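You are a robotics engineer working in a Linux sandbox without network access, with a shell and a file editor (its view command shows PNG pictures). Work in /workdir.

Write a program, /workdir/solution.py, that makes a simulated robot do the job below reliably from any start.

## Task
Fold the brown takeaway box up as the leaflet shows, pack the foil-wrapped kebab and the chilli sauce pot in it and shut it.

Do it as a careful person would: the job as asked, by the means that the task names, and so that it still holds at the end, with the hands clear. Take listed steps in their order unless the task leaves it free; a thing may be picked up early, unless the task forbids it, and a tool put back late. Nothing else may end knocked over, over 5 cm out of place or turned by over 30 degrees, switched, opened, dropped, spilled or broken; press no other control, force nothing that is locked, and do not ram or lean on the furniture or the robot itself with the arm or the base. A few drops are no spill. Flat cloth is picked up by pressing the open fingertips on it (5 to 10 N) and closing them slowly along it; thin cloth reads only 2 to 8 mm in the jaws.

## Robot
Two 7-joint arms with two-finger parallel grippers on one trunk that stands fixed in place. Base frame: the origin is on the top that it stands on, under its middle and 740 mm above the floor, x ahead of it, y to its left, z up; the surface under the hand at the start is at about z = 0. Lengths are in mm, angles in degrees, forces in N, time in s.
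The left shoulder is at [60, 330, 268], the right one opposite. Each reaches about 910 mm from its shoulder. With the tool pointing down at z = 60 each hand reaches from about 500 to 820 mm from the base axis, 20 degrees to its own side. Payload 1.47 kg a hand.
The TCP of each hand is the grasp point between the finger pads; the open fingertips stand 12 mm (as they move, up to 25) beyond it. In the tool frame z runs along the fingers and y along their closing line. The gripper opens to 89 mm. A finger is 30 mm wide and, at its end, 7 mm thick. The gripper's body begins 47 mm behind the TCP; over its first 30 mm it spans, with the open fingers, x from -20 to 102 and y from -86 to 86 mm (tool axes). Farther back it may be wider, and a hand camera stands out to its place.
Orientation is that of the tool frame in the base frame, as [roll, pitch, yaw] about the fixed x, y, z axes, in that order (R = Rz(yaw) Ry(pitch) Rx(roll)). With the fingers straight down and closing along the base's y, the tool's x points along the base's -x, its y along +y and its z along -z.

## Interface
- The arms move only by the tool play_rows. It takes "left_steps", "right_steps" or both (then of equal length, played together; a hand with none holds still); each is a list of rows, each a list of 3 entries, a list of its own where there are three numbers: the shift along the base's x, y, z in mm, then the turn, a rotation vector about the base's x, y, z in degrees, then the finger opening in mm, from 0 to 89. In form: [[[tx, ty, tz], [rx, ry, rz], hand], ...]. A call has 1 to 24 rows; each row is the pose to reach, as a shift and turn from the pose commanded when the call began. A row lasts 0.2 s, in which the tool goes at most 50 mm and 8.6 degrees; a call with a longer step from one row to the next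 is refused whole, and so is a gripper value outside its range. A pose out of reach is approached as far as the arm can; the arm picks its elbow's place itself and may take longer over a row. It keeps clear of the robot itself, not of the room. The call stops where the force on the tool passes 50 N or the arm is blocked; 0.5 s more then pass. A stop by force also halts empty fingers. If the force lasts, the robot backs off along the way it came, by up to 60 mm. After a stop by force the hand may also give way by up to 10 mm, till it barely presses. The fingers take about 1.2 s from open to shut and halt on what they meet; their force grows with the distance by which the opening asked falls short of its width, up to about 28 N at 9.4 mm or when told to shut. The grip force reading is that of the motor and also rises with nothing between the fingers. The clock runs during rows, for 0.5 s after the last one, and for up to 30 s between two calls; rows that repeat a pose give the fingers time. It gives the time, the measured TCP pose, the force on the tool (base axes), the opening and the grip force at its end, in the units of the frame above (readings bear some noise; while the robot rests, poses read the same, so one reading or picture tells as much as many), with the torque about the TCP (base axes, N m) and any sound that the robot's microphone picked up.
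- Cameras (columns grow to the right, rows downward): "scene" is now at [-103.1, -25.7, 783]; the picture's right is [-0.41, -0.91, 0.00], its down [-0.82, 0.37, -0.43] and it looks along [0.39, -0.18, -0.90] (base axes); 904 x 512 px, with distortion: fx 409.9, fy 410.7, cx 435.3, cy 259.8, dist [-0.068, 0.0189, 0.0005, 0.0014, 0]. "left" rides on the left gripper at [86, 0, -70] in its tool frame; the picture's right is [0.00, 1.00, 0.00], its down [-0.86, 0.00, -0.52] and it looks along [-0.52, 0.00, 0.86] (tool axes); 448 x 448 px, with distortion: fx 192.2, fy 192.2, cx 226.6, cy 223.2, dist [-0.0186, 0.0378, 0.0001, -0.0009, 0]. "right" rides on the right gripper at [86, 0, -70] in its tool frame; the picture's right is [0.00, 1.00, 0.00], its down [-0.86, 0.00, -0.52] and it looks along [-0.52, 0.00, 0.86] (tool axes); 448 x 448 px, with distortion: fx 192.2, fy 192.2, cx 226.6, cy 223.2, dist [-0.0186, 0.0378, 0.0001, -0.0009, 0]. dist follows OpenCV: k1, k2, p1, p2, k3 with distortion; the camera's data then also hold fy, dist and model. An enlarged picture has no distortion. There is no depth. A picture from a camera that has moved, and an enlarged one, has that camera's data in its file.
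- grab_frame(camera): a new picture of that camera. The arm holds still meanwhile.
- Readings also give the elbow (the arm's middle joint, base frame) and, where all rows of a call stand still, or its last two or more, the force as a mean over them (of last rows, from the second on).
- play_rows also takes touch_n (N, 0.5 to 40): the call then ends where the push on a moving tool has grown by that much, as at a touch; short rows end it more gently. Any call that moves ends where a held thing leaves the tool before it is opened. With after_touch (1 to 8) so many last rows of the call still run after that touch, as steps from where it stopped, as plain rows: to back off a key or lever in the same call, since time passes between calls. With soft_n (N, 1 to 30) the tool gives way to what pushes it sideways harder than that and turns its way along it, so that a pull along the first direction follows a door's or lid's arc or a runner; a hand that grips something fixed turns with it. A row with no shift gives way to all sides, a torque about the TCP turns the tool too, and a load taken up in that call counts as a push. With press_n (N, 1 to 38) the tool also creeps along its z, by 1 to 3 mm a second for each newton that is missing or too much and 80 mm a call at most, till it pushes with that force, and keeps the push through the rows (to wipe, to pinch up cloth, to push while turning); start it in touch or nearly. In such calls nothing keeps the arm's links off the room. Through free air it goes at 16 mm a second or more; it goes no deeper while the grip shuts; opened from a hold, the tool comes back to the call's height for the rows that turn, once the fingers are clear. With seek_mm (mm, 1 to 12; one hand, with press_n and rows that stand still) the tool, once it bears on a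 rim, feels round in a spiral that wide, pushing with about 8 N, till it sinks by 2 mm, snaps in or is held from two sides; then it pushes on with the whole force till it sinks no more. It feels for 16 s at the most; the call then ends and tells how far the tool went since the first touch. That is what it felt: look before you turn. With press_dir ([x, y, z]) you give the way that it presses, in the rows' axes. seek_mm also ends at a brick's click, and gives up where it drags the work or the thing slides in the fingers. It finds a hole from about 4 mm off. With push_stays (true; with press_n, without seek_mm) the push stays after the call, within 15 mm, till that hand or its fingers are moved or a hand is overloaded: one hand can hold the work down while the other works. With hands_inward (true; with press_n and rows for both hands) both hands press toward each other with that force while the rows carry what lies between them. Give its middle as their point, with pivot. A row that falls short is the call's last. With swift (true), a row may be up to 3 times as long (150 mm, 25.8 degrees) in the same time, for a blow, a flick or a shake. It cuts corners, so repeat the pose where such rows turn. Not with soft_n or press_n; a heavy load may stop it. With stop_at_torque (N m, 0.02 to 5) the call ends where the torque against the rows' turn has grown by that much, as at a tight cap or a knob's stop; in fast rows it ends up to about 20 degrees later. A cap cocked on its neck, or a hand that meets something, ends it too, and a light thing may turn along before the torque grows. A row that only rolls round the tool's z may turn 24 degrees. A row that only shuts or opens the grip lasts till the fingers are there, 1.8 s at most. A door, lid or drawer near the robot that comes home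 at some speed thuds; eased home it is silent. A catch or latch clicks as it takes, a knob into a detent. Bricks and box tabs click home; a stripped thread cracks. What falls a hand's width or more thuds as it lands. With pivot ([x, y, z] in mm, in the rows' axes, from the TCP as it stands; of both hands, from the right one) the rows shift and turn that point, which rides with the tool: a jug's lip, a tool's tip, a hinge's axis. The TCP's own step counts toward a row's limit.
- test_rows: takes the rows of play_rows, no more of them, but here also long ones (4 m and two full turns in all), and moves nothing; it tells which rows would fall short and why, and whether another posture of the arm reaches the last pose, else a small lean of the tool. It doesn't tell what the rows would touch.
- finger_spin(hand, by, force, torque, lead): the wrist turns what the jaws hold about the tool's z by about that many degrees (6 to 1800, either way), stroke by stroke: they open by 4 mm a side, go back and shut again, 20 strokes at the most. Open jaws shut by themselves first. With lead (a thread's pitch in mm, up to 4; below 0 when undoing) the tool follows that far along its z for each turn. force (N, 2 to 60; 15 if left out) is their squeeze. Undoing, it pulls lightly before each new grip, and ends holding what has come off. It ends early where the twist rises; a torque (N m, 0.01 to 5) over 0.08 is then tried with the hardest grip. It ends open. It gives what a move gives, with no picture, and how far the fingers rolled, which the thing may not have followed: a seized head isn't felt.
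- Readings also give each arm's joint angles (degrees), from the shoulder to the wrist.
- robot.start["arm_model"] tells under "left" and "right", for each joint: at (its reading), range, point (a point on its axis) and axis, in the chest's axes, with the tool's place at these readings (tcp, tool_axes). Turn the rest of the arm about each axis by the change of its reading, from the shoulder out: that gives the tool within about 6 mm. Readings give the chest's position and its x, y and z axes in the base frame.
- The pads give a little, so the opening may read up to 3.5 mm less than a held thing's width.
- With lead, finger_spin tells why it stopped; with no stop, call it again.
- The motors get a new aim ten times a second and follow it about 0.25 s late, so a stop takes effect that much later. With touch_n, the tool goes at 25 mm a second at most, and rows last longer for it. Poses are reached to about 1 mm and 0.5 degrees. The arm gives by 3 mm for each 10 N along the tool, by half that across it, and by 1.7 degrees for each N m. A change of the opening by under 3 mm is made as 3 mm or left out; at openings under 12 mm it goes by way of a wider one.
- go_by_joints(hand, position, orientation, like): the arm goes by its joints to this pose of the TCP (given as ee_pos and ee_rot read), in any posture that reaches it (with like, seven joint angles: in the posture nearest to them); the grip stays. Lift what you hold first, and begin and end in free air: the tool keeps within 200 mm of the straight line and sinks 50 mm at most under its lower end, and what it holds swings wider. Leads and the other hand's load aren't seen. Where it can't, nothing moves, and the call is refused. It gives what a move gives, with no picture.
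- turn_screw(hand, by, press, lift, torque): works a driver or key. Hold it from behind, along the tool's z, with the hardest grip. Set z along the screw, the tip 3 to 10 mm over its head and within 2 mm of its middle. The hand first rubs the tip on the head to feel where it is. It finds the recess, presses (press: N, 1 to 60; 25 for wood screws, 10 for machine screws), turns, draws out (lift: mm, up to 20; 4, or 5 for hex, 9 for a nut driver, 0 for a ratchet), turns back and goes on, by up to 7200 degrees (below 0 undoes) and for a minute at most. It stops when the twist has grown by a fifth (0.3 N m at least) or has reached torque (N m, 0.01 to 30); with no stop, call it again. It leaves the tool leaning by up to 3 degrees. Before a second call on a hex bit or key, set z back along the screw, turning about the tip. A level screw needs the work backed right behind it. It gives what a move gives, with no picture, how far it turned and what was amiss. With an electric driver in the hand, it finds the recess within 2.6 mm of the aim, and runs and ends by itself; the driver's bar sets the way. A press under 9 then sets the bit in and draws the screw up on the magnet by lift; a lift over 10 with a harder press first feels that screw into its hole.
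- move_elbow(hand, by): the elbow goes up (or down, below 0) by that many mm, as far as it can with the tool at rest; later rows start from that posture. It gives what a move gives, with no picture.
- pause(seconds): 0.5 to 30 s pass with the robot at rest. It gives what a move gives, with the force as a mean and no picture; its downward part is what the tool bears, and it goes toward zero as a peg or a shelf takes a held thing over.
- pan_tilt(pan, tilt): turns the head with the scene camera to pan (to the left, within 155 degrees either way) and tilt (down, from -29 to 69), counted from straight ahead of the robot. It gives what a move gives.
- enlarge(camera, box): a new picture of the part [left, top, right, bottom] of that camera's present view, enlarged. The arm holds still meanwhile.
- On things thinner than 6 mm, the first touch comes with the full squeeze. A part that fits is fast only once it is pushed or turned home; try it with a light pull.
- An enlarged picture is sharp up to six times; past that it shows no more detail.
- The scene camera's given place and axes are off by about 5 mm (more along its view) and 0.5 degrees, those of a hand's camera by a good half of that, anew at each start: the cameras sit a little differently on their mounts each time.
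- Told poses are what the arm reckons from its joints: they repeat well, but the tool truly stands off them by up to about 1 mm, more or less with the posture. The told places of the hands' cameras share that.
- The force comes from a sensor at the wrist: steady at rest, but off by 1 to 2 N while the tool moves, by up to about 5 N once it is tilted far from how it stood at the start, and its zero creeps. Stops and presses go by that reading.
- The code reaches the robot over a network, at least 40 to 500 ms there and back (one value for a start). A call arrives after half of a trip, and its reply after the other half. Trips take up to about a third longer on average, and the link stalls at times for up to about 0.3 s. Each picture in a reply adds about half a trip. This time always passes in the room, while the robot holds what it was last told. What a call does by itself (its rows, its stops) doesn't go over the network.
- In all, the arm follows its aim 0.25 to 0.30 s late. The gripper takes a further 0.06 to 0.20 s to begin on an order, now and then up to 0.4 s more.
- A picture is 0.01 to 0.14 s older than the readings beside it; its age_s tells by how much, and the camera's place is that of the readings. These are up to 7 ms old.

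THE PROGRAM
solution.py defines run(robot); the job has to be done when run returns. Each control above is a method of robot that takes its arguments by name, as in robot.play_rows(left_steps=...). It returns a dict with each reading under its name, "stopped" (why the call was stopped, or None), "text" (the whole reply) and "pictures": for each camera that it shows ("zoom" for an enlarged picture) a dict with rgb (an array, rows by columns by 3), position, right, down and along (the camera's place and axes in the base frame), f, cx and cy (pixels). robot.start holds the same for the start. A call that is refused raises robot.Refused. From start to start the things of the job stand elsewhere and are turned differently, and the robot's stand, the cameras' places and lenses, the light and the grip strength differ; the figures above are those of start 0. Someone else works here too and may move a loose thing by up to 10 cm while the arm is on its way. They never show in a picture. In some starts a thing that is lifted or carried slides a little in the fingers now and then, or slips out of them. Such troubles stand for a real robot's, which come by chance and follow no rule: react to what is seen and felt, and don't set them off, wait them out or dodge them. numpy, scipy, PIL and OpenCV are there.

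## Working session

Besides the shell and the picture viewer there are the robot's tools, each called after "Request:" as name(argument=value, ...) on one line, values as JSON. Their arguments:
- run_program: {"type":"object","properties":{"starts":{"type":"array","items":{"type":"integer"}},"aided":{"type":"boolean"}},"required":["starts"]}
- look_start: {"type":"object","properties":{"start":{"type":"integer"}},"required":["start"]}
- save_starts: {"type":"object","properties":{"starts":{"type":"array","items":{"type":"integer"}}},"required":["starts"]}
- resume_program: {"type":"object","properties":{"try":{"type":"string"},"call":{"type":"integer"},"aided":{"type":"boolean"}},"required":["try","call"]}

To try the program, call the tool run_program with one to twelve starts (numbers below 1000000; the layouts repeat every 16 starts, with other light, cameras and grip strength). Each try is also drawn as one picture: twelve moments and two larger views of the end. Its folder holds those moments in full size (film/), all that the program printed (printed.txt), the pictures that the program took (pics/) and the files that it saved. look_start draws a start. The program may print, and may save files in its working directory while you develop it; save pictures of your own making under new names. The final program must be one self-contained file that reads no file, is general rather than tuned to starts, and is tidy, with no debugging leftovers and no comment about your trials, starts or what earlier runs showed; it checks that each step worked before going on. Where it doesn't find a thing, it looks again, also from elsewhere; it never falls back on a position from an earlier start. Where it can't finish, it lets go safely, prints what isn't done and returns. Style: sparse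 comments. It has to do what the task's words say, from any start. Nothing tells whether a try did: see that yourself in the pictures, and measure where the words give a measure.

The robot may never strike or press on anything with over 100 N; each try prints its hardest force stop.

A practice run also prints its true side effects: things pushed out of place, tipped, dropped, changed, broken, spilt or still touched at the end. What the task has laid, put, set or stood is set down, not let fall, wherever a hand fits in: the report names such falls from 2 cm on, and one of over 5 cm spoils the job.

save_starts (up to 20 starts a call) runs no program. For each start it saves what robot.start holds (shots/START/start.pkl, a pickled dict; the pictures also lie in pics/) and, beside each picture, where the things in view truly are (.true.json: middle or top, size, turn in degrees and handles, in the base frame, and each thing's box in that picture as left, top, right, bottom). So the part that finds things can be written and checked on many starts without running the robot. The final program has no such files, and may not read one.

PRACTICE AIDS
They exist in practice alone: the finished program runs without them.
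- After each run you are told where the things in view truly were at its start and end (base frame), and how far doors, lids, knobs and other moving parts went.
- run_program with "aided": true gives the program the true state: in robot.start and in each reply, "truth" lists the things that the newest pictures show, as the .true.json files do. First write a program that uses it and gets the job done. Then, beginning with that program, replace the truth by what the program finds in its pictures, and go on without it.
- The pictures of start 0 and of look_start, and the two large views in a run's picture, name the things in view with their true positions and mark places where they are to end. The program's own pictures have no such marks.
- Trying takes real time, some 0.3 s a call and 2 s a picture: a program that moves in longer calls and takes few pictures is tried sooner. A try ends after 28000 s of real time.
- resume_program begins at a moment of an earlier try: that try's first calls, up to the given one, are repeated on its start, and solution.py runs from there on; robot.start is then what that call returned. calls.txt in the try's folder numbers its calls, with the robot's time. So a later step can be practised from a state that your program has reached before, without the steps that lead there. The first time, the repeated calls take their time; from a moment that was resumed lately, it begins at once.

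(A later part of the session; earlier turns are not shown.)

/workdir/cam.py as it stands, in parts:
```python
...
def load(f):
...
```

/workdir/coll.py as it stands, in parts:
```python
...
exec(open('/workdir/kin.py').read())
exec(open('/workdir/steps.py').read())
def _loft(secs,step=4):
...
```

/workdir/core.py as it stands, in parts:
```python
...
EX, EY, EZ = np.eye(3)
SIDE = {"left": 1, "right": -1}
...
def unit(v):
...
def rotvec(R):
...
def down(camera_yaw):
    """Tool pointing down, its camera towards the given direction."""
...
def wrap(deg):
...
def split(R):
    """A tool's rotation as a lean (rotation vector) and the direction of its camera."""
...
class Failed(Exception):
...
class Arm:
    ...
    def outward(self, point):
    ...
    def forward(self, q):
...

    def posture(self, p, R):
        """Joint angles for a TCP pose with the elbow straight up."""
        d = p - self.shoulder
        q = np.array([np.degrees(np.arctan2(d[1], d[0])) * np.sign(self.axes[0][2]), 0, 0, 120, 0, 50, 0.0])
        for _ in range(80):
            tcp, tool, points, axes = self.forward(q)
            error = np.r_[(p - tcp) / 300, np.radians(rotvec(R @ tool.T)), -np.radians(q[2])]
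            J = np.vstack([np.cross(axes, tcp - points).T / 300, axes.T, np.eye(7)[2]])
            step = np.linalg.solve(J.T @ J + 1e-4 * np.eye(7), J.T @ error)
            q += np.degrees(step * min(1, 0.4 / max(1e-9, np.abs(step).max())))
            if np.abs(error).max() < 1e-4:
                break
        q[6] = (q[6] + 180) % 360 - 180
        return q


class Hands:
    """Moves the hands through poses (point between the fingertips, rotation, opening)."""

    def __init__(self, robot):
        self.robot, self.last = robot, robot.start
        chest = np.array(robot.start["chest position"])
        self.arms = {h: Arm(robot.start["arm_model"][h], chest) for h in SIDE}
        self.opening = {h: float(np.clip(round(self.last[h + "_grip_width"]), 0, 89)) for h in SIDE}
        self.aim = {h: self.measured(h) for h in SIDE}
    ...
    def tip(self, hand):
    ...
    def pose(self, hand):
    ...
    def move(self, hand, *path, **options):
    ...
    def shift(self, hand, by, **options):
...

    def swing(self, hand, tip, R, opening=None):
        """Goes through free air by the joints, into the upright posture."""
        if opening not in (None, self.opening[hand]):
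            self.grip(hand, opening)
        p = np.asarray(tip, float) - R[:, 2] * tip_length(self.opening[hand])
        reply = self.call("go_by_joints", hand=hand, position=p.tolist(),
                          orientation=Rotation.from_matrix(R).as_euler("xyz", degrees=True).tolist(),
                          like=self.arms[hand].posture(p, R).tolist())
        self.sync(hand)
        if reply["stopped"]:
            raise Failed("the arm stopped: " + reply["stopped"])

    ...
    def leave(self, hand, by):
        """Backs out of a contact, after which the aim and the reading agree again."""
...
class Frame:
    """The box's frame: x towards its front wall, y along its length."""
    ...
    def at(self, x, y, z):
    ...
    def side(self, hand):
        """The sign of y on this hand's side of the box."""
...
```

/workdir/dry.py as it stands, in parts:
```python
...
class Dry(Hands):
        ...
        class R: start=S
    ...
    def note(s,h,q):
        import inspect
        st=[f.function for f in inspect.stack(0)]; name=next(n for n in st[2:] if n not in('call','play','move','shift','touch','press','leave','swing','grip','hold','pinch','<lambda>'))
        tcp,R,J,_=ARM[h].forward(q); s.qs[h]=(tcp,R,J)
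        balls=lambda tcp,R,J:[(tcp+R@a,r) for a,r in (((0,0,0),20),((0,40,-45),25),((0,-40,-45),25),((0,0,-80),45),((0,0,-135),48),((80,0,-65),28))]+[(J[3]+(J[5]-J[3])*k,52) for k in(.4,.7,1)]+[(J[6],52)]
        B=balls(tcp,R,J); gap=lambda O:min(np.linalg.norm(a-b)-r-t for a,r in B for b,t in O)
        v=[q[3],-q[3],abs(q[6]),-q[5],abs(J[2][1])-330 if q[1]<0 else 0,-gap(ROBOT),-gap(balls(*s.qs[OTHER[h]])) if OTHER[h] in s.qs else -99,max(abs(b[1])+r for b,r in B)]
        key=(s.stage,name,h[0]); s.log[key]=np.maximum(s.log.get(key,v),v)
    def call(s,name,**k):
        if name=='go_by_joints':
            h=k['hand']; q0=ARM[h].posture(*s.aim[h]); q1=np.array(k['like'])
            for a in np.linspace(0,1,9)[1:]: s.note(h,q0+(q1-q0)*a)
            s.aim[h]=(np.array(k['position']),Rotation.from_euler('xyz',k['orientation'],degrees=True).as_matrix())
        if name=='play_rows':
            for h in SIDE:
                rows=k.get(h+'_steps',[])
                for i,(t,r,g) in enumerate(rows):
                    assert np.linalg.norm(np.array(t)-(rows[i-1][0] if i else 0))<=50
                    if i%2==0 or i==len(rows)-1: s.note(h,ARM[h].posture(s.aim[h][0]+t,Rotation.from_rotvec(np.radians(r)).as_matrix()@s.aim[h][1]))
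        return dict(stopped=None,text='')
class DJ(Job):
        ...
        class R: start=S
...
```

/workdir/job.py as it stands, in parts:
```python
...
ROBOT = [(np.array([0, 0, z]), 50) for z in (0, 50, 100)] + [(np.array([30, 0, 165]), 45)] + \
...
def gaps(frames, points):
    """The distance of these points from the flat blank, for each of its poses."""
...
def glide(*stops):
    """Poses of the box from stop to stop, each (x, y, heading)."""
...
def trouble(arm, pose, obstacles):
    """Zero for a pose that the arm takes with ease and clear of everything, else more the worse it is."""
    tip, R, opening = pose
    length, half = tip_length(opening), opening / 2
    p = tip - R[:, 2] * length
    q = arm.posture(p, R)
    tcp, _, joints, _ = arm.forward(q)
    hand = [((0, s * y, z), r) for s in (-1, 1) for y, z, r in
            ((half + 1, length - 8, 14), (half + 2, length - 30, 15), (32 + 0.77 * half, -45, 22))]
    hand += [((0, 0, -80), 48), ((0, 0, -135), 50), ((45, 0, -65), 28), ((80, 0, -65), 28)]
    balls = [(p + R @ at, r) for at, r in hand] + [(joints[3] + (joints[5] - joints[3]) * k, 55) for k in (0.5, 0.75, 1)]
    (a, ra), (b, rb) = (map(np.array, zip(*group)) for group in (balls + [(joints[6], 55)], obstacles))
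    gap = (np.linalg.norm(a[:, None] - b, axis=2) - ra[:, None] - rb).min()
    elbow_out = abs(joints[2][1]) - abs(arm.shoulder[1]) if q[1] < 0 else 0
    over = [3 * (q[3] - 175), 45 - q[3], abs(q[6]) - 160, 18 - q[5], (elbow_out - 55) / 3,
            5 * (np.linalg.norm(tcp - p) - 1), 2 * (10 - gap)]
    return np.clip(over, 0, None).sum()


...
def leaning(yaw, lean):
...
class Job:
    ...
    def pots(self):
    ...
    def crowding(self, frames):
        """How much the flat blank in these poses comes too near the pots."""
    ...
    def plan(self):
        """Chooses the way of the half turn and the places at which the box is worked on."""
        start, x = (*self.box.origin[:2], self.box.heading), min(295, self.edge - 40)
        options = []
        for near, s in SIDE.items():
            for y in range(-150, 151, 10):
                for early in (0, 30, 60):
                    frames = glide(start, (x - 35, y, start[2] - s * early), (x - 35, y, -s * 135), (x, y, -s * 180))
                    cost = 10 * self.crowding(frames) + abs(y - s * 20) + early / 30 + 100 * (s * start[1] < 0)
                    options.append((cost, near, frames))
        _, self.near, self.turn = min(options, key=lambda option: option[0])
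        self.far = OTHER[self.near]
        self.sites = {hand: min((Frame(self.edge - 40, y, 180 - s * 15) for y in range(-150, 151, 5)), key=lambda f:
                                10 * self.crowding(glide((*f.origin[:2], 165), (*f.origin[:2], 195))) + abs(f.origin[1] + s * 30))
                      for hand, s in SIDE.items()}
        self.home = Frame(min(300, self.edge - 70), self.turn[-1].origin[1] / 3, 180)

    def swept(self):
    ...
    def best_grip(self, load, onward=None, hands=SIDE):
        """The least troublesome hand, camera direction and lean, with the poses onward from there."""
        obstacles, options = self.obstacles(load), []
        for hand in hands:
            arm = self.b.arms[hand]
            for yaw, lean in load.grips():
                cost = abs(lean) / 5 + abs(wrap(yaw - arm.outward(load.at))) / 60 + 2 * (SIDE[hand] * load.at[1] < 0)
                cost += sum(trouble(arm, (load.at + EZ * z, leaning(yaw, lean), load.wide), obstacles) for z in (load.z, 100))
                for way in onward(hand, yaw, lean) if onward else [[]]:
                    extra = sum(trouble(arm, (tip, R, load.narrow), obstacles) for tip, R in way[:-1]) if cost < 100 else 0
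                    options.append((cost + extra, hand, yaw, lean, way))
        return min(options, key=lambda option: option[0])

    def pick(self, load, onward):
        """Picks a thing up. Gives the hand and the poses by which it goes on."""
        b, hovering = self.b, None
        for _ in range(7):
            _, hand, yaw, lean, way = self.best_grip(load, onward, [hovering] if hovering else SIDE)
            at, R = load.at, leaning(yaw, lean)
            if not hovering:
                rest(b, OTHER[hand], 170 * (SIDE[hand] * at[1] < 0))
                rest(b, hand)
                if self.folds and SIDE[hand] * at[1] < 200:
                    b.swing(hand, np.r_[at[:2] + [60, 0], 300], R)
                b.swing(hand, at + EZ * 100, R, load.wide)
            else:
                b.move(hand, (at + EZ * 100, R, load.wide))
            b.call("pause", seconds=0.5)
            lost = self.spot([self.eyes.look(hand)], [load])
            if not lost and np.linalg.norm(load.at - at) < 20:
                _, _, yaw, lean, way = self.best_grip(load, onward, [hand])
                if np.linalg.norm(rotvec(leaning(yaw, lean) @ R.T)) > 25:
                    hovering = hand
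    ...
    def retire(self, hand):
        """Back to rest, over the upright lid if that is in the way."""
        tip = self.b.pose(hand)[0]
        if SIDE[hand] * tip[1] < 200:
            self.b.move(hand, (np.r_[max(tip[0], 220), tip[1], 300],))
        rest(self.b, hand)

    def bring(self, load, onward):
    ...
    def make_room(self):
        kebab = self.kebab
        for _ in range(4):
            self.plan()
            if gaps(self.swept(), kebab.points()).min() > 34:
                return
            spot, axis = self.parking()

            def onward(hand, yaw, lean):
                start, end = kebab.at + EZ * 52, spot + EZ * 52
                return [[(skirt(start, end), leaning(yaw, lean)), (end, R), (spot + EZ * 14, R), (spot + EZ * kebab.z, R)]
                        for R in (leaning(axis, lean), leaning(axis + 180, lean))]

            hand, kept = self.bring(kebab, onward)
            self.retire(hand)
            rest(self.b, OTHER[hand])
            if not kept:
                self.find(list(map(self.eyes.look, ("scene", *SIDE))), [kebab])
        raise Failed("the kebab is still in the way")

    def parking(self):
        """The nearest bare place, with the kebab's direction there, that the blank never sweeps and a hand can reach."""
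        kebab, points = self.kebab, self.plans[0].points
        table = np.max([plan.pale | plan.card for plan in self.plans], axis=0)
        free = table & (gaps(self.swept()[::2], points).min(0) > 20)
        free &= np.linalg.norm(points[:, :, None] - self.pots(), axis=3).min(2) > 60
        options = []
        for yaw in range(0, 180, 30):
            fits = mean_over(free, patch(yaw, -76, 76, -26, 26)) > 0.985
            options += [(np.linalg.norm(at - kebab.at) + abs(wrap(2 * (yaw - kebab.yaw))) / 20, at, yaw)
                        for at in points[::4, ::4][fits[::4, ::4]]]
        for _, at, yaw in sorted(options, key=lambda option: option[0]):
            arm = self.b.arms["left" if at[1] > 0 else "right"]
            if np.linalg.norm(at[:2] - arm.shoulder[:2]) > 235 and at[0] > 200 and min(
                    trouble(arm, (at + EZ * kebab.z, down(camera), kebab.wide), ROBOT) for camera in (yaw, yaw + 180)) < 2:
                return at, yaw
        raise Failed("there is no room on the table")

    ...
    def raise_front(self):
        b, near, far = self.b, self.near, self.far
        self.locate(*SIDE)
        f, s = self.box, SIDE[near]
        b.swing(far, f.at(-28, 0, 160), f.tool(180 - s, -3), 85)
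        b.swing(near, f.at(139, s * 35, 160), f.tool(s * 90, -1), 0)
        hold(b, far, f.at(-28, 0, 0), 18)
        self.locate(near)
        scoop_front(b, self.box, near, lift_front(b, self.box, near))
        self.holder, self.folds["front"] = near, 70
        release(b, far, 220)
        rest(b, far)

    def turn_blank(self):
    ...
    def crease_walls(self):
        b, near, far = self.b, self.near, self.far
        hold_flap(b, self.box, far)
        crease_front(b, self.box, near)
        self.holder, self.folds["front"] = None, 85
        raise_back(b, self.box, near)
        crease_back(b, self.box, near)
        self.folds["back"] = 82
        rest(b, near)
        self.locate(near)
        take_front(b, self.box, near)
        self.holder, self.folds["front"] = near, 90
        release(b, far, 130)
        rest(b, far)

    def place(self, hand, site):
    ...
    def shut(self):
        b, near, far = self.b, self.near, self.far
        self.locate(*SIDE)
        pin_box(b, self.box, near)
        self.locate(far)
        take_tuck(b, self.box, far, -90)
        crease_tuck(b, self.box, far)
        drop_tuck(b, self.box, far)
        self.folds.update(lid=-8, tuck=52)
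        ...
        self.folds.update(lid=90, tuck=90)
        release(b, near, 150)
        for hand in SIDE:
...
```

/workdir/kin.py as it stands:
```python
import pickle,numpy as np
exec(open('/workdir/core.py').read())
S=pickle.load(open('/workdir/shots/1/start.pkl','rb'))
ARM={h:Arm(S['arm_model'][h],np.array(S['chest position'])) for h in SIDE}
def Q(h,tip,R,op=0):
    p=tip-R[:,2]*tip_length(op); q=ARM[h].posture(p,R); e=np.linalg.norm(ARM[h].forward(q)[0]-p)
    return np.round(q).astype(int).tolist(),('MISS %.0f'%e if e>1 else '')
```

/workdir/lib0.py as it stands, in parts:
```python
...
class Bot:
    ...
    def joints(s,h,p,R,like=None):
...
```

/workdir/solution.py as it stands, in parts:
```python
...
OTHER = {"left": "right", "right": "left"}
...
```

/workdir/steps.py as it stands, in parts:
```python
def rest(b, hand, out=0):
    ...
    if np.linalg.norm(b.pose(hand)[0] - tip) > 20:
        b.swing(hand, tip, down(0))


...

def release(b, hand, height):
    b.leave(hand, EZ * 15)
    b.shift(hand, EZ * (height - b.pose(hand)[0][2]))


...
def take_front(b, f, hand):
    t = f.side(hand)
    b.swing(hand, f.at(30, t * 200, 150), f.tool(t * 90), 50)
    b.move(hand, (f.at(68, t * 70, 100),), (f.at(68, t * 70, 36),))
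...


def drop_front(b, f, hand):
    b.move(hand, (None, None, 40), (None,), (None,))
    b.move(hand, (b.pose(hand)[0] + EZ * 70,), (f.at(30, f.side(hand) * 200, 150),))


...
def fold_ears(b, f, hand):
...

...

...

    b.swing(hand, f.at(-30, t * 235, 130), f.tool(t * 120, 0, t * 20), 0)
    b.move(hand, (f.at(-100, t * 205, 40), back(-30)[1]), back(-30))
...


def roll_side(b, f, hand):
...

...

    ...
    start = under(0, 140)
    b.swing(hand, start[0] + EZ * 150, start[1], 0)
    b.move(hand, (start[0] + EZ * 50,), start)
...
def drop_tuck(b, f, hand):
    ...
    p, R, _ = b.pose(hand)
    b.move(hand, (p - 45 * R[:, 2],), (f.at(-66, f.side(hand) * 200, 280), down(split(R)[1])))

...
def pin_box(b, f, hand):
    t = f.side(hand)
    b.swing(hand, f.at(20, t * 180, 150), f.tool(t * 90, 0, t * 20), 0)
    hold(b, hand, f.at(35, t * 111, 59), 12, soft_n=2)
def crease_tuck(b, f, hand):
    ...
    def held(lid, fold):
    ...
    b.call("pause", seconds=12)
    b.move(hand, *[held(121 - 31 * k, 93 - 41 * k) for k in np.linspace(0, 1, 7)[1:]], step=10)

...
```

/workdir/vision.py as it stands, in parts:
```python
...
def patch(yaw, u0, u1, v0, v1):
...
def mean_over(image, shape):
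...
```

```bash
cd /workdir && python3 - <<'EOF'
s=open('core.py').read()
old=s[s.index('    def posture(self, p, R):'):s.index('class Hands:')]
new='''    def posture(self, p, R, inward=0.0):
        """Joint angles for a TCP pose with the elbow up, and so many mm inward of straight up."""
        out = self.outward(p)
        q = np.array([out * np.sign(self.axes[0][2]), 0, 0, 120, 0, 50, 0.0])
        q[[0, 2]] += np.sign(self.axes[2][2] * self.shoulder[1]) * np.sign(inward) * 60 * np.array([self.axes[2][2] * self.axes[0][2], -1]) * -1
        for _ in range(80):
            tcp, tool, points, axes = self.forward(q)
            across = unit(np.cross(points[5] - self.shoulder, EZ)) * np.sign(self.shoulder[1])
            lever = np.cross(axes, points[3] - points) @ across * (np.arange(7) < 3) - \\
                np.cross(axes, points[5] - points) @ across * (np.arange(7) < 5) * 0
            error = np.r_[(p - tcp) / 300, np.radians(rotvec(R @ tool.T)), (inward - (points[3] - self.shoulder) @ across) / 300]
            J = np.vstack([np.cross(axes, tcp - points).T / 300, axes.T, lever / 300])
            step = np.linalg.solve(J.T @ J + 1e-4 * np.eye(7), J.T @ error)
            q += np.degrees(step * min(1, 0.4 / max(1e-9, np.abs(step).max())))
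            if np.abs(error).max() < 1e-4:
                break
        q[6] = (q[6] + 180) % 360 - 180
        return q


'''
open('/tmp/post.py','w').write(new)
EOF
cat > /tmp/r.py <<'EOF'
exec(open('/workdir/kin.py').read())
for h in SIDE: print(h,np.round(ARM[h].forward(np.zeros(7))[3],2).tolist(),np.round(ARM[h].forward(np.zeros(7))[2]).tolist())
def fam(h,tip,R,q3s):
    a=ARM[h]; p=tip-R[:,2]*24.5; q=a.posture(p,R)
    for q3 in q3s:
        for _ in range(80):
            tcp, tool, points, axes = a.forward(q)
            error = np.r_[(p - tcp) / 300, np.radians(rotvec(R @ tool.T)), np.radians(q3-q[2])]
            J = np.vstack([np.cross(axes, tcp - points).T / 300, axes.T, np.eye(7)[2]])
            step = np.linalg.solve(J.T @ J + 1e-4 * np.eye(7), J.T @ error)
            q += np.degrees(step * min(1, 0.4 / max(1e-9, np.abs(step).max())))
        print(np.round(q).astype(int).tolist(),np.round(points[2]).tolist(),np.round(points[3]).tolist())
f=Frame(300,-27,180)
fam('left',f.at(-66,-200,280),down(-90),(0,-15,-30,15,30,45,60))
print(); fam('left',f.at(-35,-62,150),f.tool(-52,14,-17),(0,-15,-30,15,30,45,60))
print(); fam('left',f.at(30,-200,150),f.tool(-90),(0,-15,-30,15,30,45,60))
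print(); fam('left',f.at(0,-150,0),f.tool(-90,0,-14),(0,-15,-30,15,30,45,60))
EOF
python3 /tmp/r.py
```

```text
left [[0.0, 0.0, -1.0], [0.0, 1.0, 0.0], [0.0, -0.0, -1.0], [0.0, 1.0, -0.0], [0.0, -0.0, -1.0], [0.0, 1.0, -0.0], [0.0, -0.0, -1.0]] [[60.0, 330.0, 268.0], [60.0, 330.0, 268.0], [60.0, 330.0, 561.0], [112.0, 330.0, 561.0], [35.0, 330.0, 904.0], [35.0, 330.0, 904.0], [-41.0, 330.0, 1001.0]]
right [[0.0, 0.0, 1.0], [0.0, 1.0, 0.0], [-0.0, 0.0, 1.0], [0.0, 1.0, 0.0], [-0.0, -0.0, 1.0], [0.0, 1.0, 0.0], [-0.0, -0.0, 1.0]] [[60.0, -330.0, 268.0], [60.0, -330.0, 268.0], [60.0, -330.0, 561.0], [112.0, -330.0, 561.0], [35.0, -330.0, 904.0], [35.0, -330.0, 904.0], [-41.0, -330.0, 1001.0]]
[27, -26, 0, 130, 0, 77, -63] [-56.0, 389.0, 531.0] [-14.0, 368.0, 554.0]
[46, -27, -15, 129, -7, 77, -56] [-34.0, 427.0, 528.0] [7.0, 404.0, 551.0]
[66, -31, -30, 129, -15, 79, -48] [-3.0, 469.0, 518.0] [37.0, 445.0, 542.0]
[8, -27, 15, 129, 7, 77, -70] [-74.0, 350.0, 528.0] [-31.0, 330.0, 551.0]
[-11, -31, 30, 129, 15, 79, -78] [-90.0, 300.0, 518.0] [-47.0, 282.0, 542.0]
[-35, -42, 45, 128, 29, 86, -91] [-101.0, 216.0, 485.0] [-57.0, 202.0, 510.0]
[-76, -80, 59, 124, 59, 112, -125] [-63.0, 117.0, 427.0] [-16.0, 106.0, 449.0]

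[47, -23, 0, 158, 4, 24, 172] [-19.0, 414.0, 537.0] [14.0, 379.0, 558.0]
[60, -24, -15, 158, -10, 24, 181] [1.0, 433.0, 536.0] [36.0, 399.0, 557.0]
[74, -26, -30, 157, -24, 26, 191] [24.0, 453.0, 531.0] [60.0, 421.0, 551.0]
[33, -24, 15, 157, 17, 25, 162] [-39.0, 395.0, 536.0] [-7.0, 358.0, 557.0]
[19, -26, 30, 156, 30, 27, 153] [-61.0, 372.0, 532.0] [-31.0, 334.0, 552.0]
[4, -31, 45, 155, 44, 32, 143] [-89.0, 342.0, 520.0] [-61.0, 302.0, 539.0]
[-13, -44, 60, 153, 62, 45, 130] [-137.0, 284.0, 480.0] [-109.0, 244.0, 498.0]

[37, -40, 0, 160, 0, 60, 127] [-92.0, 443.0, 492.0] [-59.0, 419.0, 526.0]
[52, -41, -15, 160, -11, 61, 137] [-59.0, 484.0, 488.0] [-25.0, 462.0, 521.0]
[69, -46, -30, 159, -23, 64, 147] [-17.0, 526.0, 472.0] [19.0, 506.0, 505.0]
[21, -41, 15, 160, 11, 61, 117] [-121.0, 400.0, 488.0] [-91.0, 374.0, 521.0]
[5, -46, 30, 159, 23, 64, 106] [-150.0, 348.0, 472.0] [-120.0, 319.0, 505.0]
[-13, -56, 45, 158, 38, 73, 93] [-177.0, 273.0, 430.0] [-149.0, 242.0, 461.0]
[-45, -96, 60, 153, 64, 108, 67] [-178.0, 183.0, 355.0] [-148.0, 148.0, 380.0]

[42, -3, 0, 164, 48, 14, 85] [48.0, 341.0, 561.0] [87.0, 306.0, 564.0]
[56, -3, -15, 165, 46, 13, 87] [50.0, 344.0, 561.0] [90.0, 310.0, 564.0]
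[71, -4, -30, 165, 43, 13, 89] [53.0, 349.0, 560.0] [93.0, 315.0, 564.0]
[27, -3, 15, 164, 50, 15, 84] [46.0, 337.0, 561.0] [84.0, 302.0, 564.0]
[13, -3, 30, 164, 52, 15, 83] [43.0, 334.0, 561.0] [81.0, 298.0, 563.0]
[-2, -4, 45, 163, 54, 16, 81] [39.0, 329.0, 560.0] [78.0, 293.0, 563.0]
[-17, -5, 60, 163, 57, 18, 79] [34.0, 322.0, 560.0] [72.0, 286.0, 562.0]
```

```bash
cd /workdir && python3 - <<'EOF'
s=open('core.py').read()
s=s.replace('''    def posture(self, p, R):
        """Joint angles for a TCP pose with the elbow straight up."""
        d = p - self.shoulder
        q = np.array([np.degrees(np.arctan2(d[1], d[0])) * np.sign(self.axes[0][2]), 0, 0, 120, 0, 50, 0.0])
''','''    def posture(self, p, R, twist=30):
        """Joint angles for a TCP pose with the elbow up. Near the shoulder, the twist keeps it from sticking out."""
        twist *= np.linalg.norm((p - self.shoulder)[:2]) < 430
        q = np.array([self.outward(p) * np.sign(self.axes[0][2]) - twist, 0, twist, 120, 0, 50, 0.0])
''')
s=s.replace("-np.radians(q[2])]","np.radians(twist - q[2])]")
s=s.replace('''    def swing(self, hand, tip, R, opening=None):
        """Goes through free air by the joints, into the upright posture."""''','''    def swing(self, hand, tip, R, opening=None, twist=30):
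        """Goes through free air by the joints."""''')
s=s.replace("like=self.arms[hand].posture(p, R).tolist()","like=self.arms[hand].posture(p, R, twist).tolist()")
open('core.py','w').write(s)
s=open('steps.py').read()
s=s.replace("b.swing(hand, tip, down(0))","b.swing(hand, tip, down(0), twist=0)")
s=s.replace("b.swing(hand, f.at(20, t * 180, 150), f.tool(t * 90, 0, t * 20), 0)","b.swing(hand, f.at(5, t * 170, 130), f.tool(t * 90, 0, t * 20), 0)")
s=s.replace('''def release(b, hand, height):
    b.leave(hand, EZ * 15)
    b.shift(hand, EZ * (height - b.pose(hand)[0][2]))
''','''def release(b, hand, *points):
    b.leave(hand, EZ * 15)
    b.move(hand, *[(point,) for point in points])
    rest(b, hand)
''')
s=s.replace("f.at(30, t * 200, 150), f.tool(t * 90), 50)","f.at(15, t * 190, 130), f.tool(t * 90), 50)")
s=s.replace("(f.at(30, f.side(hand) * 200, 150),))","(f.at(15, f.side(hand) * 190, 130),))")
open('steps.py','w').write(s)
s=open('job.py').read()
s=s.replace('''        release(b, far, 220)
        rest(b, far)
''','''        release(b, far, f.at(-28, -s * 60, 60), f.at(-10, -s * 170, 110))
''')
s=s.replace('''        release(b, far, 130)
        rest(b, far)
''','''        release(b, far, self.box.at(-10, self.box.side(far) * 215, 110))
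''')
s=s.replace("release(b, near, 150)","release(b, near, self.box.at(5, self.box.side(near) * 170, 130))")
s=s.replace("min(300, self.edge - 70)","min(300, self.edge - 50)")
s=s.replace("2 * (SIDE[hand] * load.at[1] < 0)","6 * (SIDE[hand] * load.at[1] < 0)")
s=s.replace('''                if self.folds and SIDE[hand] * at[1] < 200:
                    b.swing(hand, np.r_[at[:2] + [60, 0], 300], R)
''','''                if self.folds and SIDE[hand] * at[1] < 200:
                    b.swing(hand, self.aloft(hand, at), R)
''')
s=s.replace('''        if SIDE[hand] * tip[1] < 200:
            self.b.move(hand, (np.r_[max(tip[0], 220), tip[1], 300],))
        rest(self.b, hand)
''','''        if self.folds and SIDE[hand] * tip[1] < 200:
            self.b.move(hand, (self.aloft(hand, tip),))
        rest(self.b, hand)

    def aloft(self, hand, at):
        """A point near this one, but above the lid and well within reach."""
        return np.array([max(at[0], 220), np.clip(at[1], SIDE[hand] * 330 - 560, SIDE[hand] * 330 + 560), 300])
''')
open('job.py','w').write(s)
s=open('dry.py').read()
s=s.replace("q0=ARM[h].posture(*s.aim[h]);","q0=s.qq.get(h,ARM[h].posture(*s.aim[h],0));").replace("s.qs={}","s.qs={}; s.qq={}").replace("s.qs[h]=(tcp,R,J)","s.qs[h]=(tcp,R,J); s.qq[h]=q")
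s=s.replace("@s.aim[h][1]))\n        return","@s.aim[h][1],s.qq[h][2]))\n        return")
open('dry.py','w').write(s)
EOF
time python3 dry.py 1,0,13 2>&1 | grep -v -e clicks -e height
```

```text
LAYOUT 1
   kebab cost 1 ('right', 116, 0) to [310.0, -320.0, 12.0] -30
Traceback (most recent call last):
  File "/workdir/dry.py", line 59, in <module>
    j.b.stage=i; fn()
                 ~~^^
  File "<string>", line 308, in make_room
  File "<string>", line 279, in bring
  File "/workdir/dry.py", line 54, in pick
    g=s.best_grip(load,onward); print('  ',load.name[:5],'cost %.0f'%g[0],g[1:4],'to',np.round(g[4][-1][0]).tolist(),round(split(g[4][-1][1])[1])); return super().pick(load,onward)
                                                                                                                                                           ~~~~~~~~~~~~^^^^^^^^^^^^^
  File "<string>", line 233, in pick
  File "<string>", line 225, in swing
  File "<string>", line 220, in grip
  File "<string>", line 213, in move
  File "<string>", line 193, in play
  File "/workdir/dry.py", line 36, in call
    if i%2==0 or i==len(rows)-1: s.note(h,ARM[h].posture(s.aim[h][0]+t,Rotation.from_rotvec(np.radians(r)).as_matrix()@s.aim[h][1],s.qq[h][2]))
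                                                                                                                                   ~~~~^^^
KeyError: 'right'
real	0m1.633s
user	0m1.655s
sys	0m0.122s
```

```bash
cd /workdir && sed -i 's/s.qq\[h\]\[2\]))/s.qq[h][2] if h in s.qq else 0))/' dry.py && time python3 dry.py 1,0,13 2>&1 | grep -v -e clicks -e height
```

```text
LAYOUT 1
   kebab cost 1 ('right', 116, 0) to [310.0, -320.0, 12.0] -30
   left turn [295.  20.] gap 109 {'left': [345.0, -30.0], 'right': [345.0, 30.0]} [300.   7.]
   kebab cost 1 ('right', np.float64(-30.00000000000003), 0) to [283.0, 7.0, 14.0] 90
   chill cost 12 ('left', 45, 20) to [333.0, 7.0, 17.0] 180
      2 release r | elbow 89
      2 rest r | elbow 90
      4 crease_front l | robot -2
      5 fold_ears r | elbow 72
      5 fold_ears l | elbow 72
      8 bring l | elbow 75
      8 pack l | elbow 87
      10 crease_tuck r | elbow 89
      10 drop_tuck r | elbow 121
LAYOUT 0
   right turn [295. -80.] gap 16 {'left': [345.0, -75.0], 'right': [345.0, -75.0]} [300. -27.]
   kebab cost 5 ('right', 22, 20) to [283.0, -27.0, 14.0] 90
   chill cost 11 ('right', 30, 20) to [333.0, -27.0, 17.0] 180
      2 release l | elbow 113, robot -22
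      2 rest l | elbow 112
      4 hold_flap l | J6 12
      4 crease_front r | elbow 114, robot 1
      5 carry l | J7 170
      5 fold_ears r | elbow 74
      6 drop_front l | J7 170
      8 pack r | elbow 146
      10 crease_tuck l | elbow 107
      10 drop_tuck l | elbow 155
LAYOUT 13
   kebab cost 9 ('left', 329, 10) to [300.0, -370.0, 12.0] 90
   left turn [295.  20.] gap 89 {'left': [295.0, -30.0], 'right': [295.0, 30.0]} [285.   7.]
   kebab cost 3 ('right', np.float64(270.0), 0) to [268.0, 7.0, 14.0] 90
   chill cost 16 ('left', 60, 20) to [318.0, 7.0, 17.0] 180
      2 release r | elbow 138, robot -51
      2 rest r | elbow 135
      4 crease_front l | robot -2
      5 fold_ears r | J6 10, elbow 111
      5 drop_front l | elbow 76
      5 fold_ears l | J6 10, elbow 111
      6 drop_front r | elbow 76
      8 bring l | elbow 88
      8 pack l | elbow 102
      10 crease_tuck r | elbow 101
      10 drop_tuck r | elbow 134
real	0m27.487s
user	0m27.528s
sys	0m0.096s
```

```bash
cd /workdir && python3 - <<'EOF'
s=open('core.py').read()
s=s.replace('''        twist *= np.linalg.norm((p - self.shoulder)[:2]) < 430
''','')
s=s.replace("Near the shoulder, the twist keeps it from sticking out.","The twist keeps it from sticking out sideways.")
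open('core.py','w').write(s)
s=open('job.py').read()
s=s.replace("f.at(-28, -s * 60, 60), f.at(-10, -s * 170, 110))","f.at(-28, -s * 30, 70), f.at(75, -s * 160, 95))")
s=s.replace("abs(f.origin[1] + s * 30))","abs(f.origin[1] + s * max(30, 260 - 0.6 * self.edge)))")
open('job.py','w').write(s)
s=open('steps.py').read()
s=s.replace("held(121 - 31 * k, 93 - 41 * k)","held(121 - 17 * k, 93 - 41 * k)")
s=s.replace("b.move(hand, (p - 45 * R[:, 2],), (f.at(-66","b.move(hand, (p - 40 * R[:, 2],), (p - 40 * R[:, 2] + EZ * 25, down(split(R)[1])), (f.at(-66")
s=s.replace("f.side(hand) * 200, 280), down(split(R)[1])))","f.side(hand) * 200, 280),))")
open('steps.py','w').write(s)
EOF
time python3 dry.py 1,0,13 2>&1 | grep -v -e clicks -e height
```

```text
LAYOUT 1
   kebab cost 1 ('right', 116, 0) to [310.0, -320.0, 12.0] -30
   left turn [295.  20.] gap 109 {'left': [345.0, -30.0], 'right': [345.0, 30.0]} [300.   7.]
   kebab cost 1 ('right', np.float64(-30.00000000000003), 0) to [283.0, 7.0, 14.0] 90
   chill cost 12 ('left', 45, 20) to [333.0, 7.0, 17.0] 180
      4 crease_front l | robot -2
      5 fold_ears r | J7 173, J6 11
      5 fold_ears l | J7 173, J6 11
      8 bring l | elbow 75
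      8 pack l | elbow 87
LAYOUT 0
   right turn [295. -80.] gap 16 {'left': [345.0, -75.0], 'right': [345.0, -75.0]} [300. -27.]
   kebab cost 5 ('right', 22, 20) to [283.0, -27.0, 14.0] 90
   chill cost 10 ('right', 90, 20) to [333.0, -27.0, 17.0] 180
      4 hold_flap l | J6 12
      4 crease_front r | elbow 114, robot 1
      5 fold_ears l | J7 180, J6 10
      5 carry l | J7 170
      6 drop_front l | J7 170
      8 pick r | robot -8
      8 pack r | elbow 93
LAYOUT 13
   kebab cost 11 ('left', 329, -20) to [300.0, -390.0, 12.0] -90
   left turn [295.  20.] gap 89 {'left': [295.0, -60.0], 'right': [295.0, 60.0]} [285.   7.]
   kebab cost 1 ('right', np.float64(-90.00000000000001), 0) to [268.0, 7.0, 14.0] 90
   chill cost 16 ('left', 60, 20) to [318.0, 7.0, 17.0] 180
      2 release r | robot -5
      4 crease_front l | robot -2
      5 fold_ears r | J7 178, J6 8
      5 drop_front l | elbow 80
      5 fold_ears l | J7 178, J6 7
      6 roll_side l | J6 12
      6 drop_front r | elbow 80
      6 roll_side r | J6 12
      8 bring l | elbow 88
      8 pack l | elbow 102
      10 drop_tuck r | elbow 74
real	0m28.684s
user	0m28.502s
sys	0m0.201s
```

```bash
cd /workdir && python3 - <<'EOF'
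s=open('steps.py').read()
s=s.replace("f.tool(t * 120, 0, t * 20), 0)","f.tool(t * 120, 0, t * 20), 0, twist=0)")
s=s.replace("b.swing(hand, start[0] + EZ * 150, start[1], 0)","b.swing(hand, start[0] + EZ * 150, start[1], 0, twist=0)")
open('steps.py','w').write(s)
s=open('job.py').read()
s=s.replace("2 * (10 - gap)]","2 * (8 - gap), (30 - gap) / 5]")
s=s.replace('''                    b.swing(hand, self.aloft(hand, at), R)
                b.swing(hand, at + EZ * 100, R, load.wide)
            else:
                b.move(hand, (at + EZ * 100, R, load.wide))
''','''                    b.swing(hand, self.aloft(hand, at), R, load.wide)
                else:
                    b.swing(hand, at + EZ * 100, R, load.wide)
            b.move(hand, (at + EZ * 100, R, load.wide))
''')
open('job.py','w').write(s)
EOF
(python3 dry.py 1,0,13,8 > /tmp/d1 2>&1 & python3 dry.py 9,12,2,3 > /tmp/d2 2>&1 & python3 dry.py 4,5,6,7 > /tmp/d3 2>&1 & python3 dry.py 10,11,14,15 > /tmp/d4 2>&1; wait); cat /tmp/d[1-4] | grep -v -e clicks -e height -e "crease_front l | robot -2" -e "fold_ears . | elbow 7" -e "8 bring l | elbow" -e "8 pack . | elbow" | sed 's/np.float64//; s/\(\.[0-9]\)[0-9]*/\1/g'; nproc
```

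```text
LAYOUT 1
   kebab cost 3 ('right', 116, -10) to [320.0, -340.0, 12.0] 120
   left turn [295.  20.] gap 109 {'left': [345.0, -30.0], 'right': [345.0, 30.0]} [300.   7.]
   kebab cost 7 ('right', (300.0), 0) to [283.0, 7.0, 14.0] 90
   chill cost 15 ('left', 45, 15) to [333.0, 7.0, 17.0] 180
LAYOUT 0
   right turn [295. -80.] gap 16 {'left': [345.0, -75.0], 'right': [345.0, -75.0]} [300. -27.]
   kebab cost 11 ('right', 22, 20) to [283.0, -27.0, 14.0] 90
   chill cost 15 ('right', 90, 20) to [333.0, -27.0, 17.0] 180
      4 hold_flap l | J6 12
      4 crease_front r | elbow 114, robot 1
      5 carry l | J7 170
      6 drop_front l | J7 170
LAYOUT 13
   kebab cost 7 ('left', 329, 0) to [300.0, 550.0, 12.0] 90
   left turn [295.  20.] gap 89 {'left': [295.0, -60.0], 'right': [295.0, 60.0]} [285.   7.]
   kebab cost 9 ('left', (89.9), 20) to [268.0, 7.0, 14.0] -90
   chill cost 19 ('left', 60, 15) to [318.0, 7.0, 17.0] 180
      2 release r | robot -5
      5 fold_ears r | J7 166, J6 10, elbow 95
      5 drop_front l | elbow 80
      5 fold_ears l | J7 166, J6 10, elbow 95
      6 roll_side l | J6 11, elbow 79
      6 drop_front r | elbow 80
      6 roll_side r | J6 11, elbow 79
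      10 drop_tuck r | elbow 74
LAYOUT 8
   kebab cost 2 ('right', 317, 10) to [290.0, -460.0, 12.0] 0
   right turn [ 295. -100.] gap 18 {'left': [345.0, -75.0], 'right': [345.0, -75.0]} [300. -33.]
   kebab cost 7 ('right', (0.0), 0) to [283.0, -33.0, 14.0] 90
   chill cost 14 ('right', 45, 20) to [333.0, -33.0, 17.0] 180
      4 hold_flap l | J6 10
      4 crease_front r | elbow 132
      4 raise_back r | elbow 72
      5 carry l | J7 170
      6 drop_front l | J7 170
LAYOUT 9
   right turn [ 295. -120.] gap 23 {'left': [345.0, -75.0], 'right': [345.0, -75.0]} [300. -40.]
   kebab cost 14 ('right', 14, 20) to [283.0, -40.0, 14.0] 90
   chill cost 14 ('right', 90, 20) to [333.0, -40.0, 17.0] 180
      4 hold_flap l | J6 9
      4 crease_front r | elbow 151
      4 raise_back r | elbow 78
      4 take_front r | J4 177, robot -3
      4 release l | J6 11
      5 carry l | J7 170
      6 drop_front l | J7 170
LAYOUT 12
   right turn [295. -80.] gap 16 {'left': [345.0, -75.0], 'right': [345.0, -75.0]} [300. -27.]
   kebab cost 9 ('right', 253, 10) to [283.0, -27.0, 14.0] 90
   chill cost 15 ('right', 15, 20) to [333.0, -27.0, 17.0] 180
      4 hold_flap l | J6 12
      4 crease_front r | elbow 114, robot 1
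      5 carry l | J7 170
      6 drop_front l | J7 170
LAYOUT 2
   kebab cost 6 ('right', 345, 20) to [320.0, -340.0, 12.0] -60
   left turn [295.  20.] gap 100 {'left': [345.0, -30.0], 'right': [345.0, 30.0]} [300.   7.]
   kebab cost 7 ('right', (-59.9), 0) to [283.0, 7.0, 14.0] 90
   chill cost 17 ('left', 45, 20) to [333.0, 7.0, 17.0] 180
LAYOUT 3
   kebab cost 3 ('right', -3, 10) to [320.0, -340.0, 12.0] -60
   left turn [295.  20.] gap 81 {'left': [345.0, -30.0], 'right': [345.0, 30.0]} [300.   7.]
   kebab cost 7 ('right', (-59.9), 0) to [283.0, 7.0, 14.0] 90
   chill cost 13 ('left', 45, 15) to [333.0, 7.0, 17.0] 180
LAYOUT 4
   kebab cost 6 ('left', 263, 0) to [320.0, -300.0, 12.0] 60
   kebab cost 3 ('right', (59.9), 10) to [320.0, -300.0, 12.0] 60
   kebab cost 3 ('right', (59.9), 10) to [320.0, -300.0, 12.0] 60
   kebab cost 3 ('right', (59.9), 10) to [320.0, -300.0, 12.0] 60
Traceback (most recent call last):
  File "/workdir/dry.py", line 59, in <module>
    j.b.stage=i; fn()
                 ~~^^
  File "<string>", line 313, in make_room
Failed: the kebab is still in the way
LAYOUT 10
   kebab cost 4 ('right', 45, 20) to [320.0, -300.0, 12.0] 60
   kebab cost 3 ('right', (59.9), 10) to [320.0, -300.0, 12.0] 60
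   kebab cost 3 ('right', (59.9), 10) to [320.0, -300.0, 12.0] 60
   kebab cost 3 ('right', (59.9), 10) to [320.0, -300.0, 12.0] 60
Traceback (most recent call last):
  File "/workdir/dry.py", line 59, in <module>
    j.b.stage=i; fn()
                 ~~^^
  File "<string>", line 313, in make_room
Failed: the kebab is still in the way
2
```

```bash
cd /workdir && cut -c1-260 runs/024_start1/printed.txt | head -12; cat > /tmp/r.py <<'EOF'
exec(open('/workdir/kin.py').read())
for y in (-80,-100,20):
  for h in ['left' if y<0 else 'right']:
    f=Frame(295,y,180); t=f.side(h)
    for lx,ly in ((0,14),(0,7),(0,0),(-8,10)):
        R=f.tool(t*90,lx,t*ly); print(y,h,lx,ly,[np.round(ARM[h].posture(f.at(0,t*203,0)-R[:,2]*12,R,tw)).astype(int).tolist() for tw in (0,30)])
EOF
python3 /tmp/r.py
```

```text
#3 tuck box 293.7 9.0 -179.9 z2 tilt0 | front=38 | l tip[-314.5, 7.8, -23.5] f[-1.1, -0.1, 0.1]
   q left [23.8, 52.7, -0.8, 78.2, 29.2, 55.8, 7.3]
#4 15 box 291.3 9.5 -179.5  | back=7 front=38 lid=9 tuckflap=4 | l tip[-303.5, 8.8, 37.6] f[-4.2, 0.1, 0.2]
#5 40 box 291.3 9.5 -179.5  | back=28 front=38 lid=14 tuckflap=4 | l tip[-249.6, 7.1, 123.5] f[-1.5, 0.1, -0.3]
#6 65 box 291.3 9.5 -179.5  | back=56 front=38 lid=12 tuckflap=4 | l tip[-165.7, 4.4, 184.2] f[-1.2, 0.3, -0.6]
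#7 90 box 291.3 9.5 -179.5  | back=85 front=38 lid=10 tuckflap=3 | l tip[-63.9, 1.1, 206.8] f[-1.2, 0.6, 0.1]
#8 slid box 291.4 9.3 -179.2  | back=87 | l tip[-77.8, 1.3, 39.1] f[-2.6, 0.6, -0.2]
   q left [33.3, 38.4, 0.2, 94.7, 21.6, 84.2, 24.0]
#9 120 box 290.1 9.7 -178.9  | back=112 lid=-4 Rlidwing=-6 | l tip[-59.5, 2.3, 37.5] f[-3.7, 1.5, 0.7]
#10 140 box 289.6 9.6 -178.6  | back=132 front=38 lid=-5 Rlidwing=-13 | l tip[-47.9, 3.1, 30.2] f[-3.9, 0.9, 1.5]
#11 150 box 289.4 9.6 -178.6  | back=141 front=38 Lbackear=-2 Rbackear=-2 | l tip[-44.4, 2.9, 26.1] f[-3.6, 0.5, 3.6]
#12 155 box 289.4 9.6 -178.6  | back=144 front=38 Lbackear=-6 Rbackear=-6 | l tip[-43.2, 3.2, 24.3] f[-4.2, -1.0, 6.0]
-80 left 0 14 [[45, 0, 0, 163, 57, 12, 79], [15, 0, 30, 163, 57, 12, 79]]
-80 left 0 7 [[43, 0, 0, 164, 24, 12, 109], [13, 0, 30, 164, 25, 13, 109]]
-80 left 0 0 [[41, 1, 0, 161, 0, 18, 131], [11, 1, 30, 161, -2, 18, 133]]
-80 left -8 10 [[38, 2, 0, 159, 34, 23, 96], [8, 2, 30, 159, 32, 23, 98]]
-100 left 0 14 [[47, 2, 0, 161, 56, 11, 83], [17, 2, 30, 162, 54, 10, 84]]
-100 left 0 7 [[45, 2, 0, 162, 23, 13, 113], [14, 2, 30, 162, 19, 12, 116]]
-100 left 0 0 [[44, 3, 0, 158, 0, 19, 134], [13, 3, 30, 158, -5, 19, 138]]
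-100 left -8 10 [[41, 4, 0, 157, 35, 23, 99], [10, 4, 30, 157, 30, 22, 102]]
20 right 0 14 [[34, -5, 0, 169, 55, 14, 70], [5, -5, 30, 168, 60, 16, 67]]
20 right 0 7 [[33, -5, 0, 170, 27, 13, 98], [6, -6, 30, 169, 36, 15, 91]]
20 right 0 0 [[32, -5, 0, 168, 0, 17, 122], [5, -5, 30, 168, 9, 17, 116]]
20 right -8 10 [[28, -3, 0, 164, 32, 24, 88], [-1, -3, 30, 164, 35, 25, 86]]
```

```bash
cd /workdir && python3 - <<'EOF'
s=open('job.py').read()
old=s[s.index("        options = []\n        for near, s in SIDE.items():"):s.index("        self.far = OTHER[self.near]")]
new='''        ys, options = range(-150, 151, 10), []
        for near, s in SIDE.items():
            goal = min(ys, key=lambda y: 10 * self.crowding([Frame(x, y, 180)]) + abs(y - s * 15))
            for y in ys:
                for early in (0, 30, 60):
                    frames = glide(start, (x - 35, y, start[2] - s * early), (x - 35, y, -s * 135), (x, goal, -s * 180))
                    cost = 10 * self.crowding(frames) + abs(y - goal) + early / 30 + 100 * (s * start[1] < 0)
                    options.append((cost, near, frames))
        _, self.near, self.turn = min(options, key=lambda option: option[0])
'''
s=s.replace(old,new)
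old=s[s.index("        table = np.max([plan.pale"):s.index('        raise Failed("there is no room on the table")')]
new='''        table = np.max([plan.pale | plan.card for plan in self.plans], axis=0)
        room = np.minimum(gaps(self.swept()[::2], points).min(0), np.linalg.norm(points[:, :, None] - self.pots(), axis=3).min(2) - 40)
        options = []
        for yaw in range(0, 180, 30):
            fits = (mean_over(table, patch(yaw, -76, 76, -26, 26)) > 0.97) & (mean_over(room < 44, patch(yaw, -52, 52, -2, 2)) < 0.005)
            options += [(np.linalg.norm(at - kebab.at) + abs(wrap(2 * (yaw - kebab.yaw))) / 20, at, yaw)
                        for at in points[::4, ::4][fits[::4, ::4]] if at[0] > 200 and at[1] * kebab.at[1] > 0]
        for _, at, yaw in sorted(options, key=lambda option: option[0]):
            arm = self.b.arms["left" if at[1] > 0 else "right"]
            if min(trouble(arm, (at + EZ * kebab.z, leaning(camera, 0), kebab.wide), ROBOT) for camera in (yaw, yaw + 180)) < 5:
                return at, yaw
'''
s=s.replace(old,new).replace("kebab.points()).min() > 34","kebab.points()).min() > 30")
open('job.py','w').write(s)
EOF
(python3 dry.py 13,9,4,5,6 > /tmp/d1 2>&1 & python3 dry.py 7,10,11,14,15 > /tmp/d2 2>&1 ; wait); cat /tmp/d[1-2] | grep -v -e clicks -e height -e "crease_front l | robot -2" -e "fold_ears . | elbow 7" -e "8 bring l | elbow" -e "8 pack . | elbow" | sed 's/np.float64//; s/\(\.[0-9]\)[0-9]*/\1/g'
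```

```text
LAYOUT 13
   kebab cost 11 ('left', 329, -20) to [300.0, -390.0, 12.0] -90
   left turn [295.  10.] gap 99 {'left': [295.0, -60.0], 'right': [295.0, 60.0]} [285.   3.]
   kebab cost 10 ('right', (-90.0), 20) to [268.0, 3.0, 14.0] 90
   chill cost 18 ('left', 60, 15) to [318.0, 3.0, 17.0] 180
      2 release r | robot -5
      4 crease_front l | robot 1
      5 fold_ears r | J7 166, J6 10, elbow 95
      5 drop_front l | elbow 80
      5 fold_ears l | J7 166, J6 10, elbow 95
      6 roll_side l | J6 11, elbow 79
      6 drop_front r | elbow 80
      6 roll_side r | J6 11, elbow 79
      10 drop_tuck r | elbow 75
LAYOUT 9
   right turn [295. -80.] gap 22 {'left': [345.0, -75.0], 'right': [345.0, -75.0]} [300. -27.]
   kebab cost 13 ('right', 14, 20) to [283.0, -27.0, 14.0] 90
   chill cost 14 ('right', 90, 20) to [333.0, -27.0, 17.0] 180
      4 hold_flap l | J6 12
      4 crease_front r | elbow 114, robot 1
      5 carry l | J7 170
      6 drop_front l | J7 170
LAYOUT 4
   kebab cost 6 ('left', 263, 0) to [310.0, -320.0, 12.0] 150
   left turn [295.  10.] gap 87 {'left': [345.0, -30.0], 'right': [345.0, 30.0]} [300.   3.]
   kebab cost 7 ('right', (330.0), 10) to [283.0, 3.0, 14.0] 90
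   chill cost 15 ('left', 60, 20) to [333.0, 3.0, 17.0] 180
      4 crease_front l | robot 1
LAYOUT 5
   kebab cost 3 ('right', 109, 10) to [310.0, -320.0, 12.0] -30
   left turn [295.  10.] gap 105 {'left': [345.0, -30.0], 'right': [345.0, 30.0]} [300.   3.]
   kebab cost 7 ('right', (-30.0), 10) to [283.0, 3.0, 14.0] 90
   chill cost 14 ('left', 45, 15) to [333.0, 3.0, 17.0] 180
      4 crease_front l | robot 1
LAYOUT 6
   kebab cost 4 ('right', 29, 20) to [310.0, -320.0, 12.0] -30
   left turn [295.  10.] gap 74 {'left': [345.0, -30.0], 'right': [345.0, 30.0]} [300.   3.]
   kebab cost 7 ('right', (-30.0), 10) to [283.0, 3.0, 14.0] 90
   chill cost 15 ('left', 45, 15) to [333.0, 3.0, 17.0] 180
      4 crease_front l | robot 1
LAYOUT 7
   kebab cost 11 ('left', -18, 20) to [300.0, -270.0, 12.0] 0
   kebab cost 2 ('right', (0.0), 10) to [300.0, -270.0, 12.0] 0
   kebab cost 2 ('right', (0.0), 10) to [300.0, -270.0, 12.0] 0
   kebab cost 2 ('right', (0.0), 10) to [300.0, -270.0, 12.0] 0
Traceback (most recent call last):
  File "/workdir/dry.py", line 59, in <module>
    j.b.stage=i; fn()
                 ~~^^
  File "<string>", line 314, in make_room
Failed: the kebab is still in the way
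```

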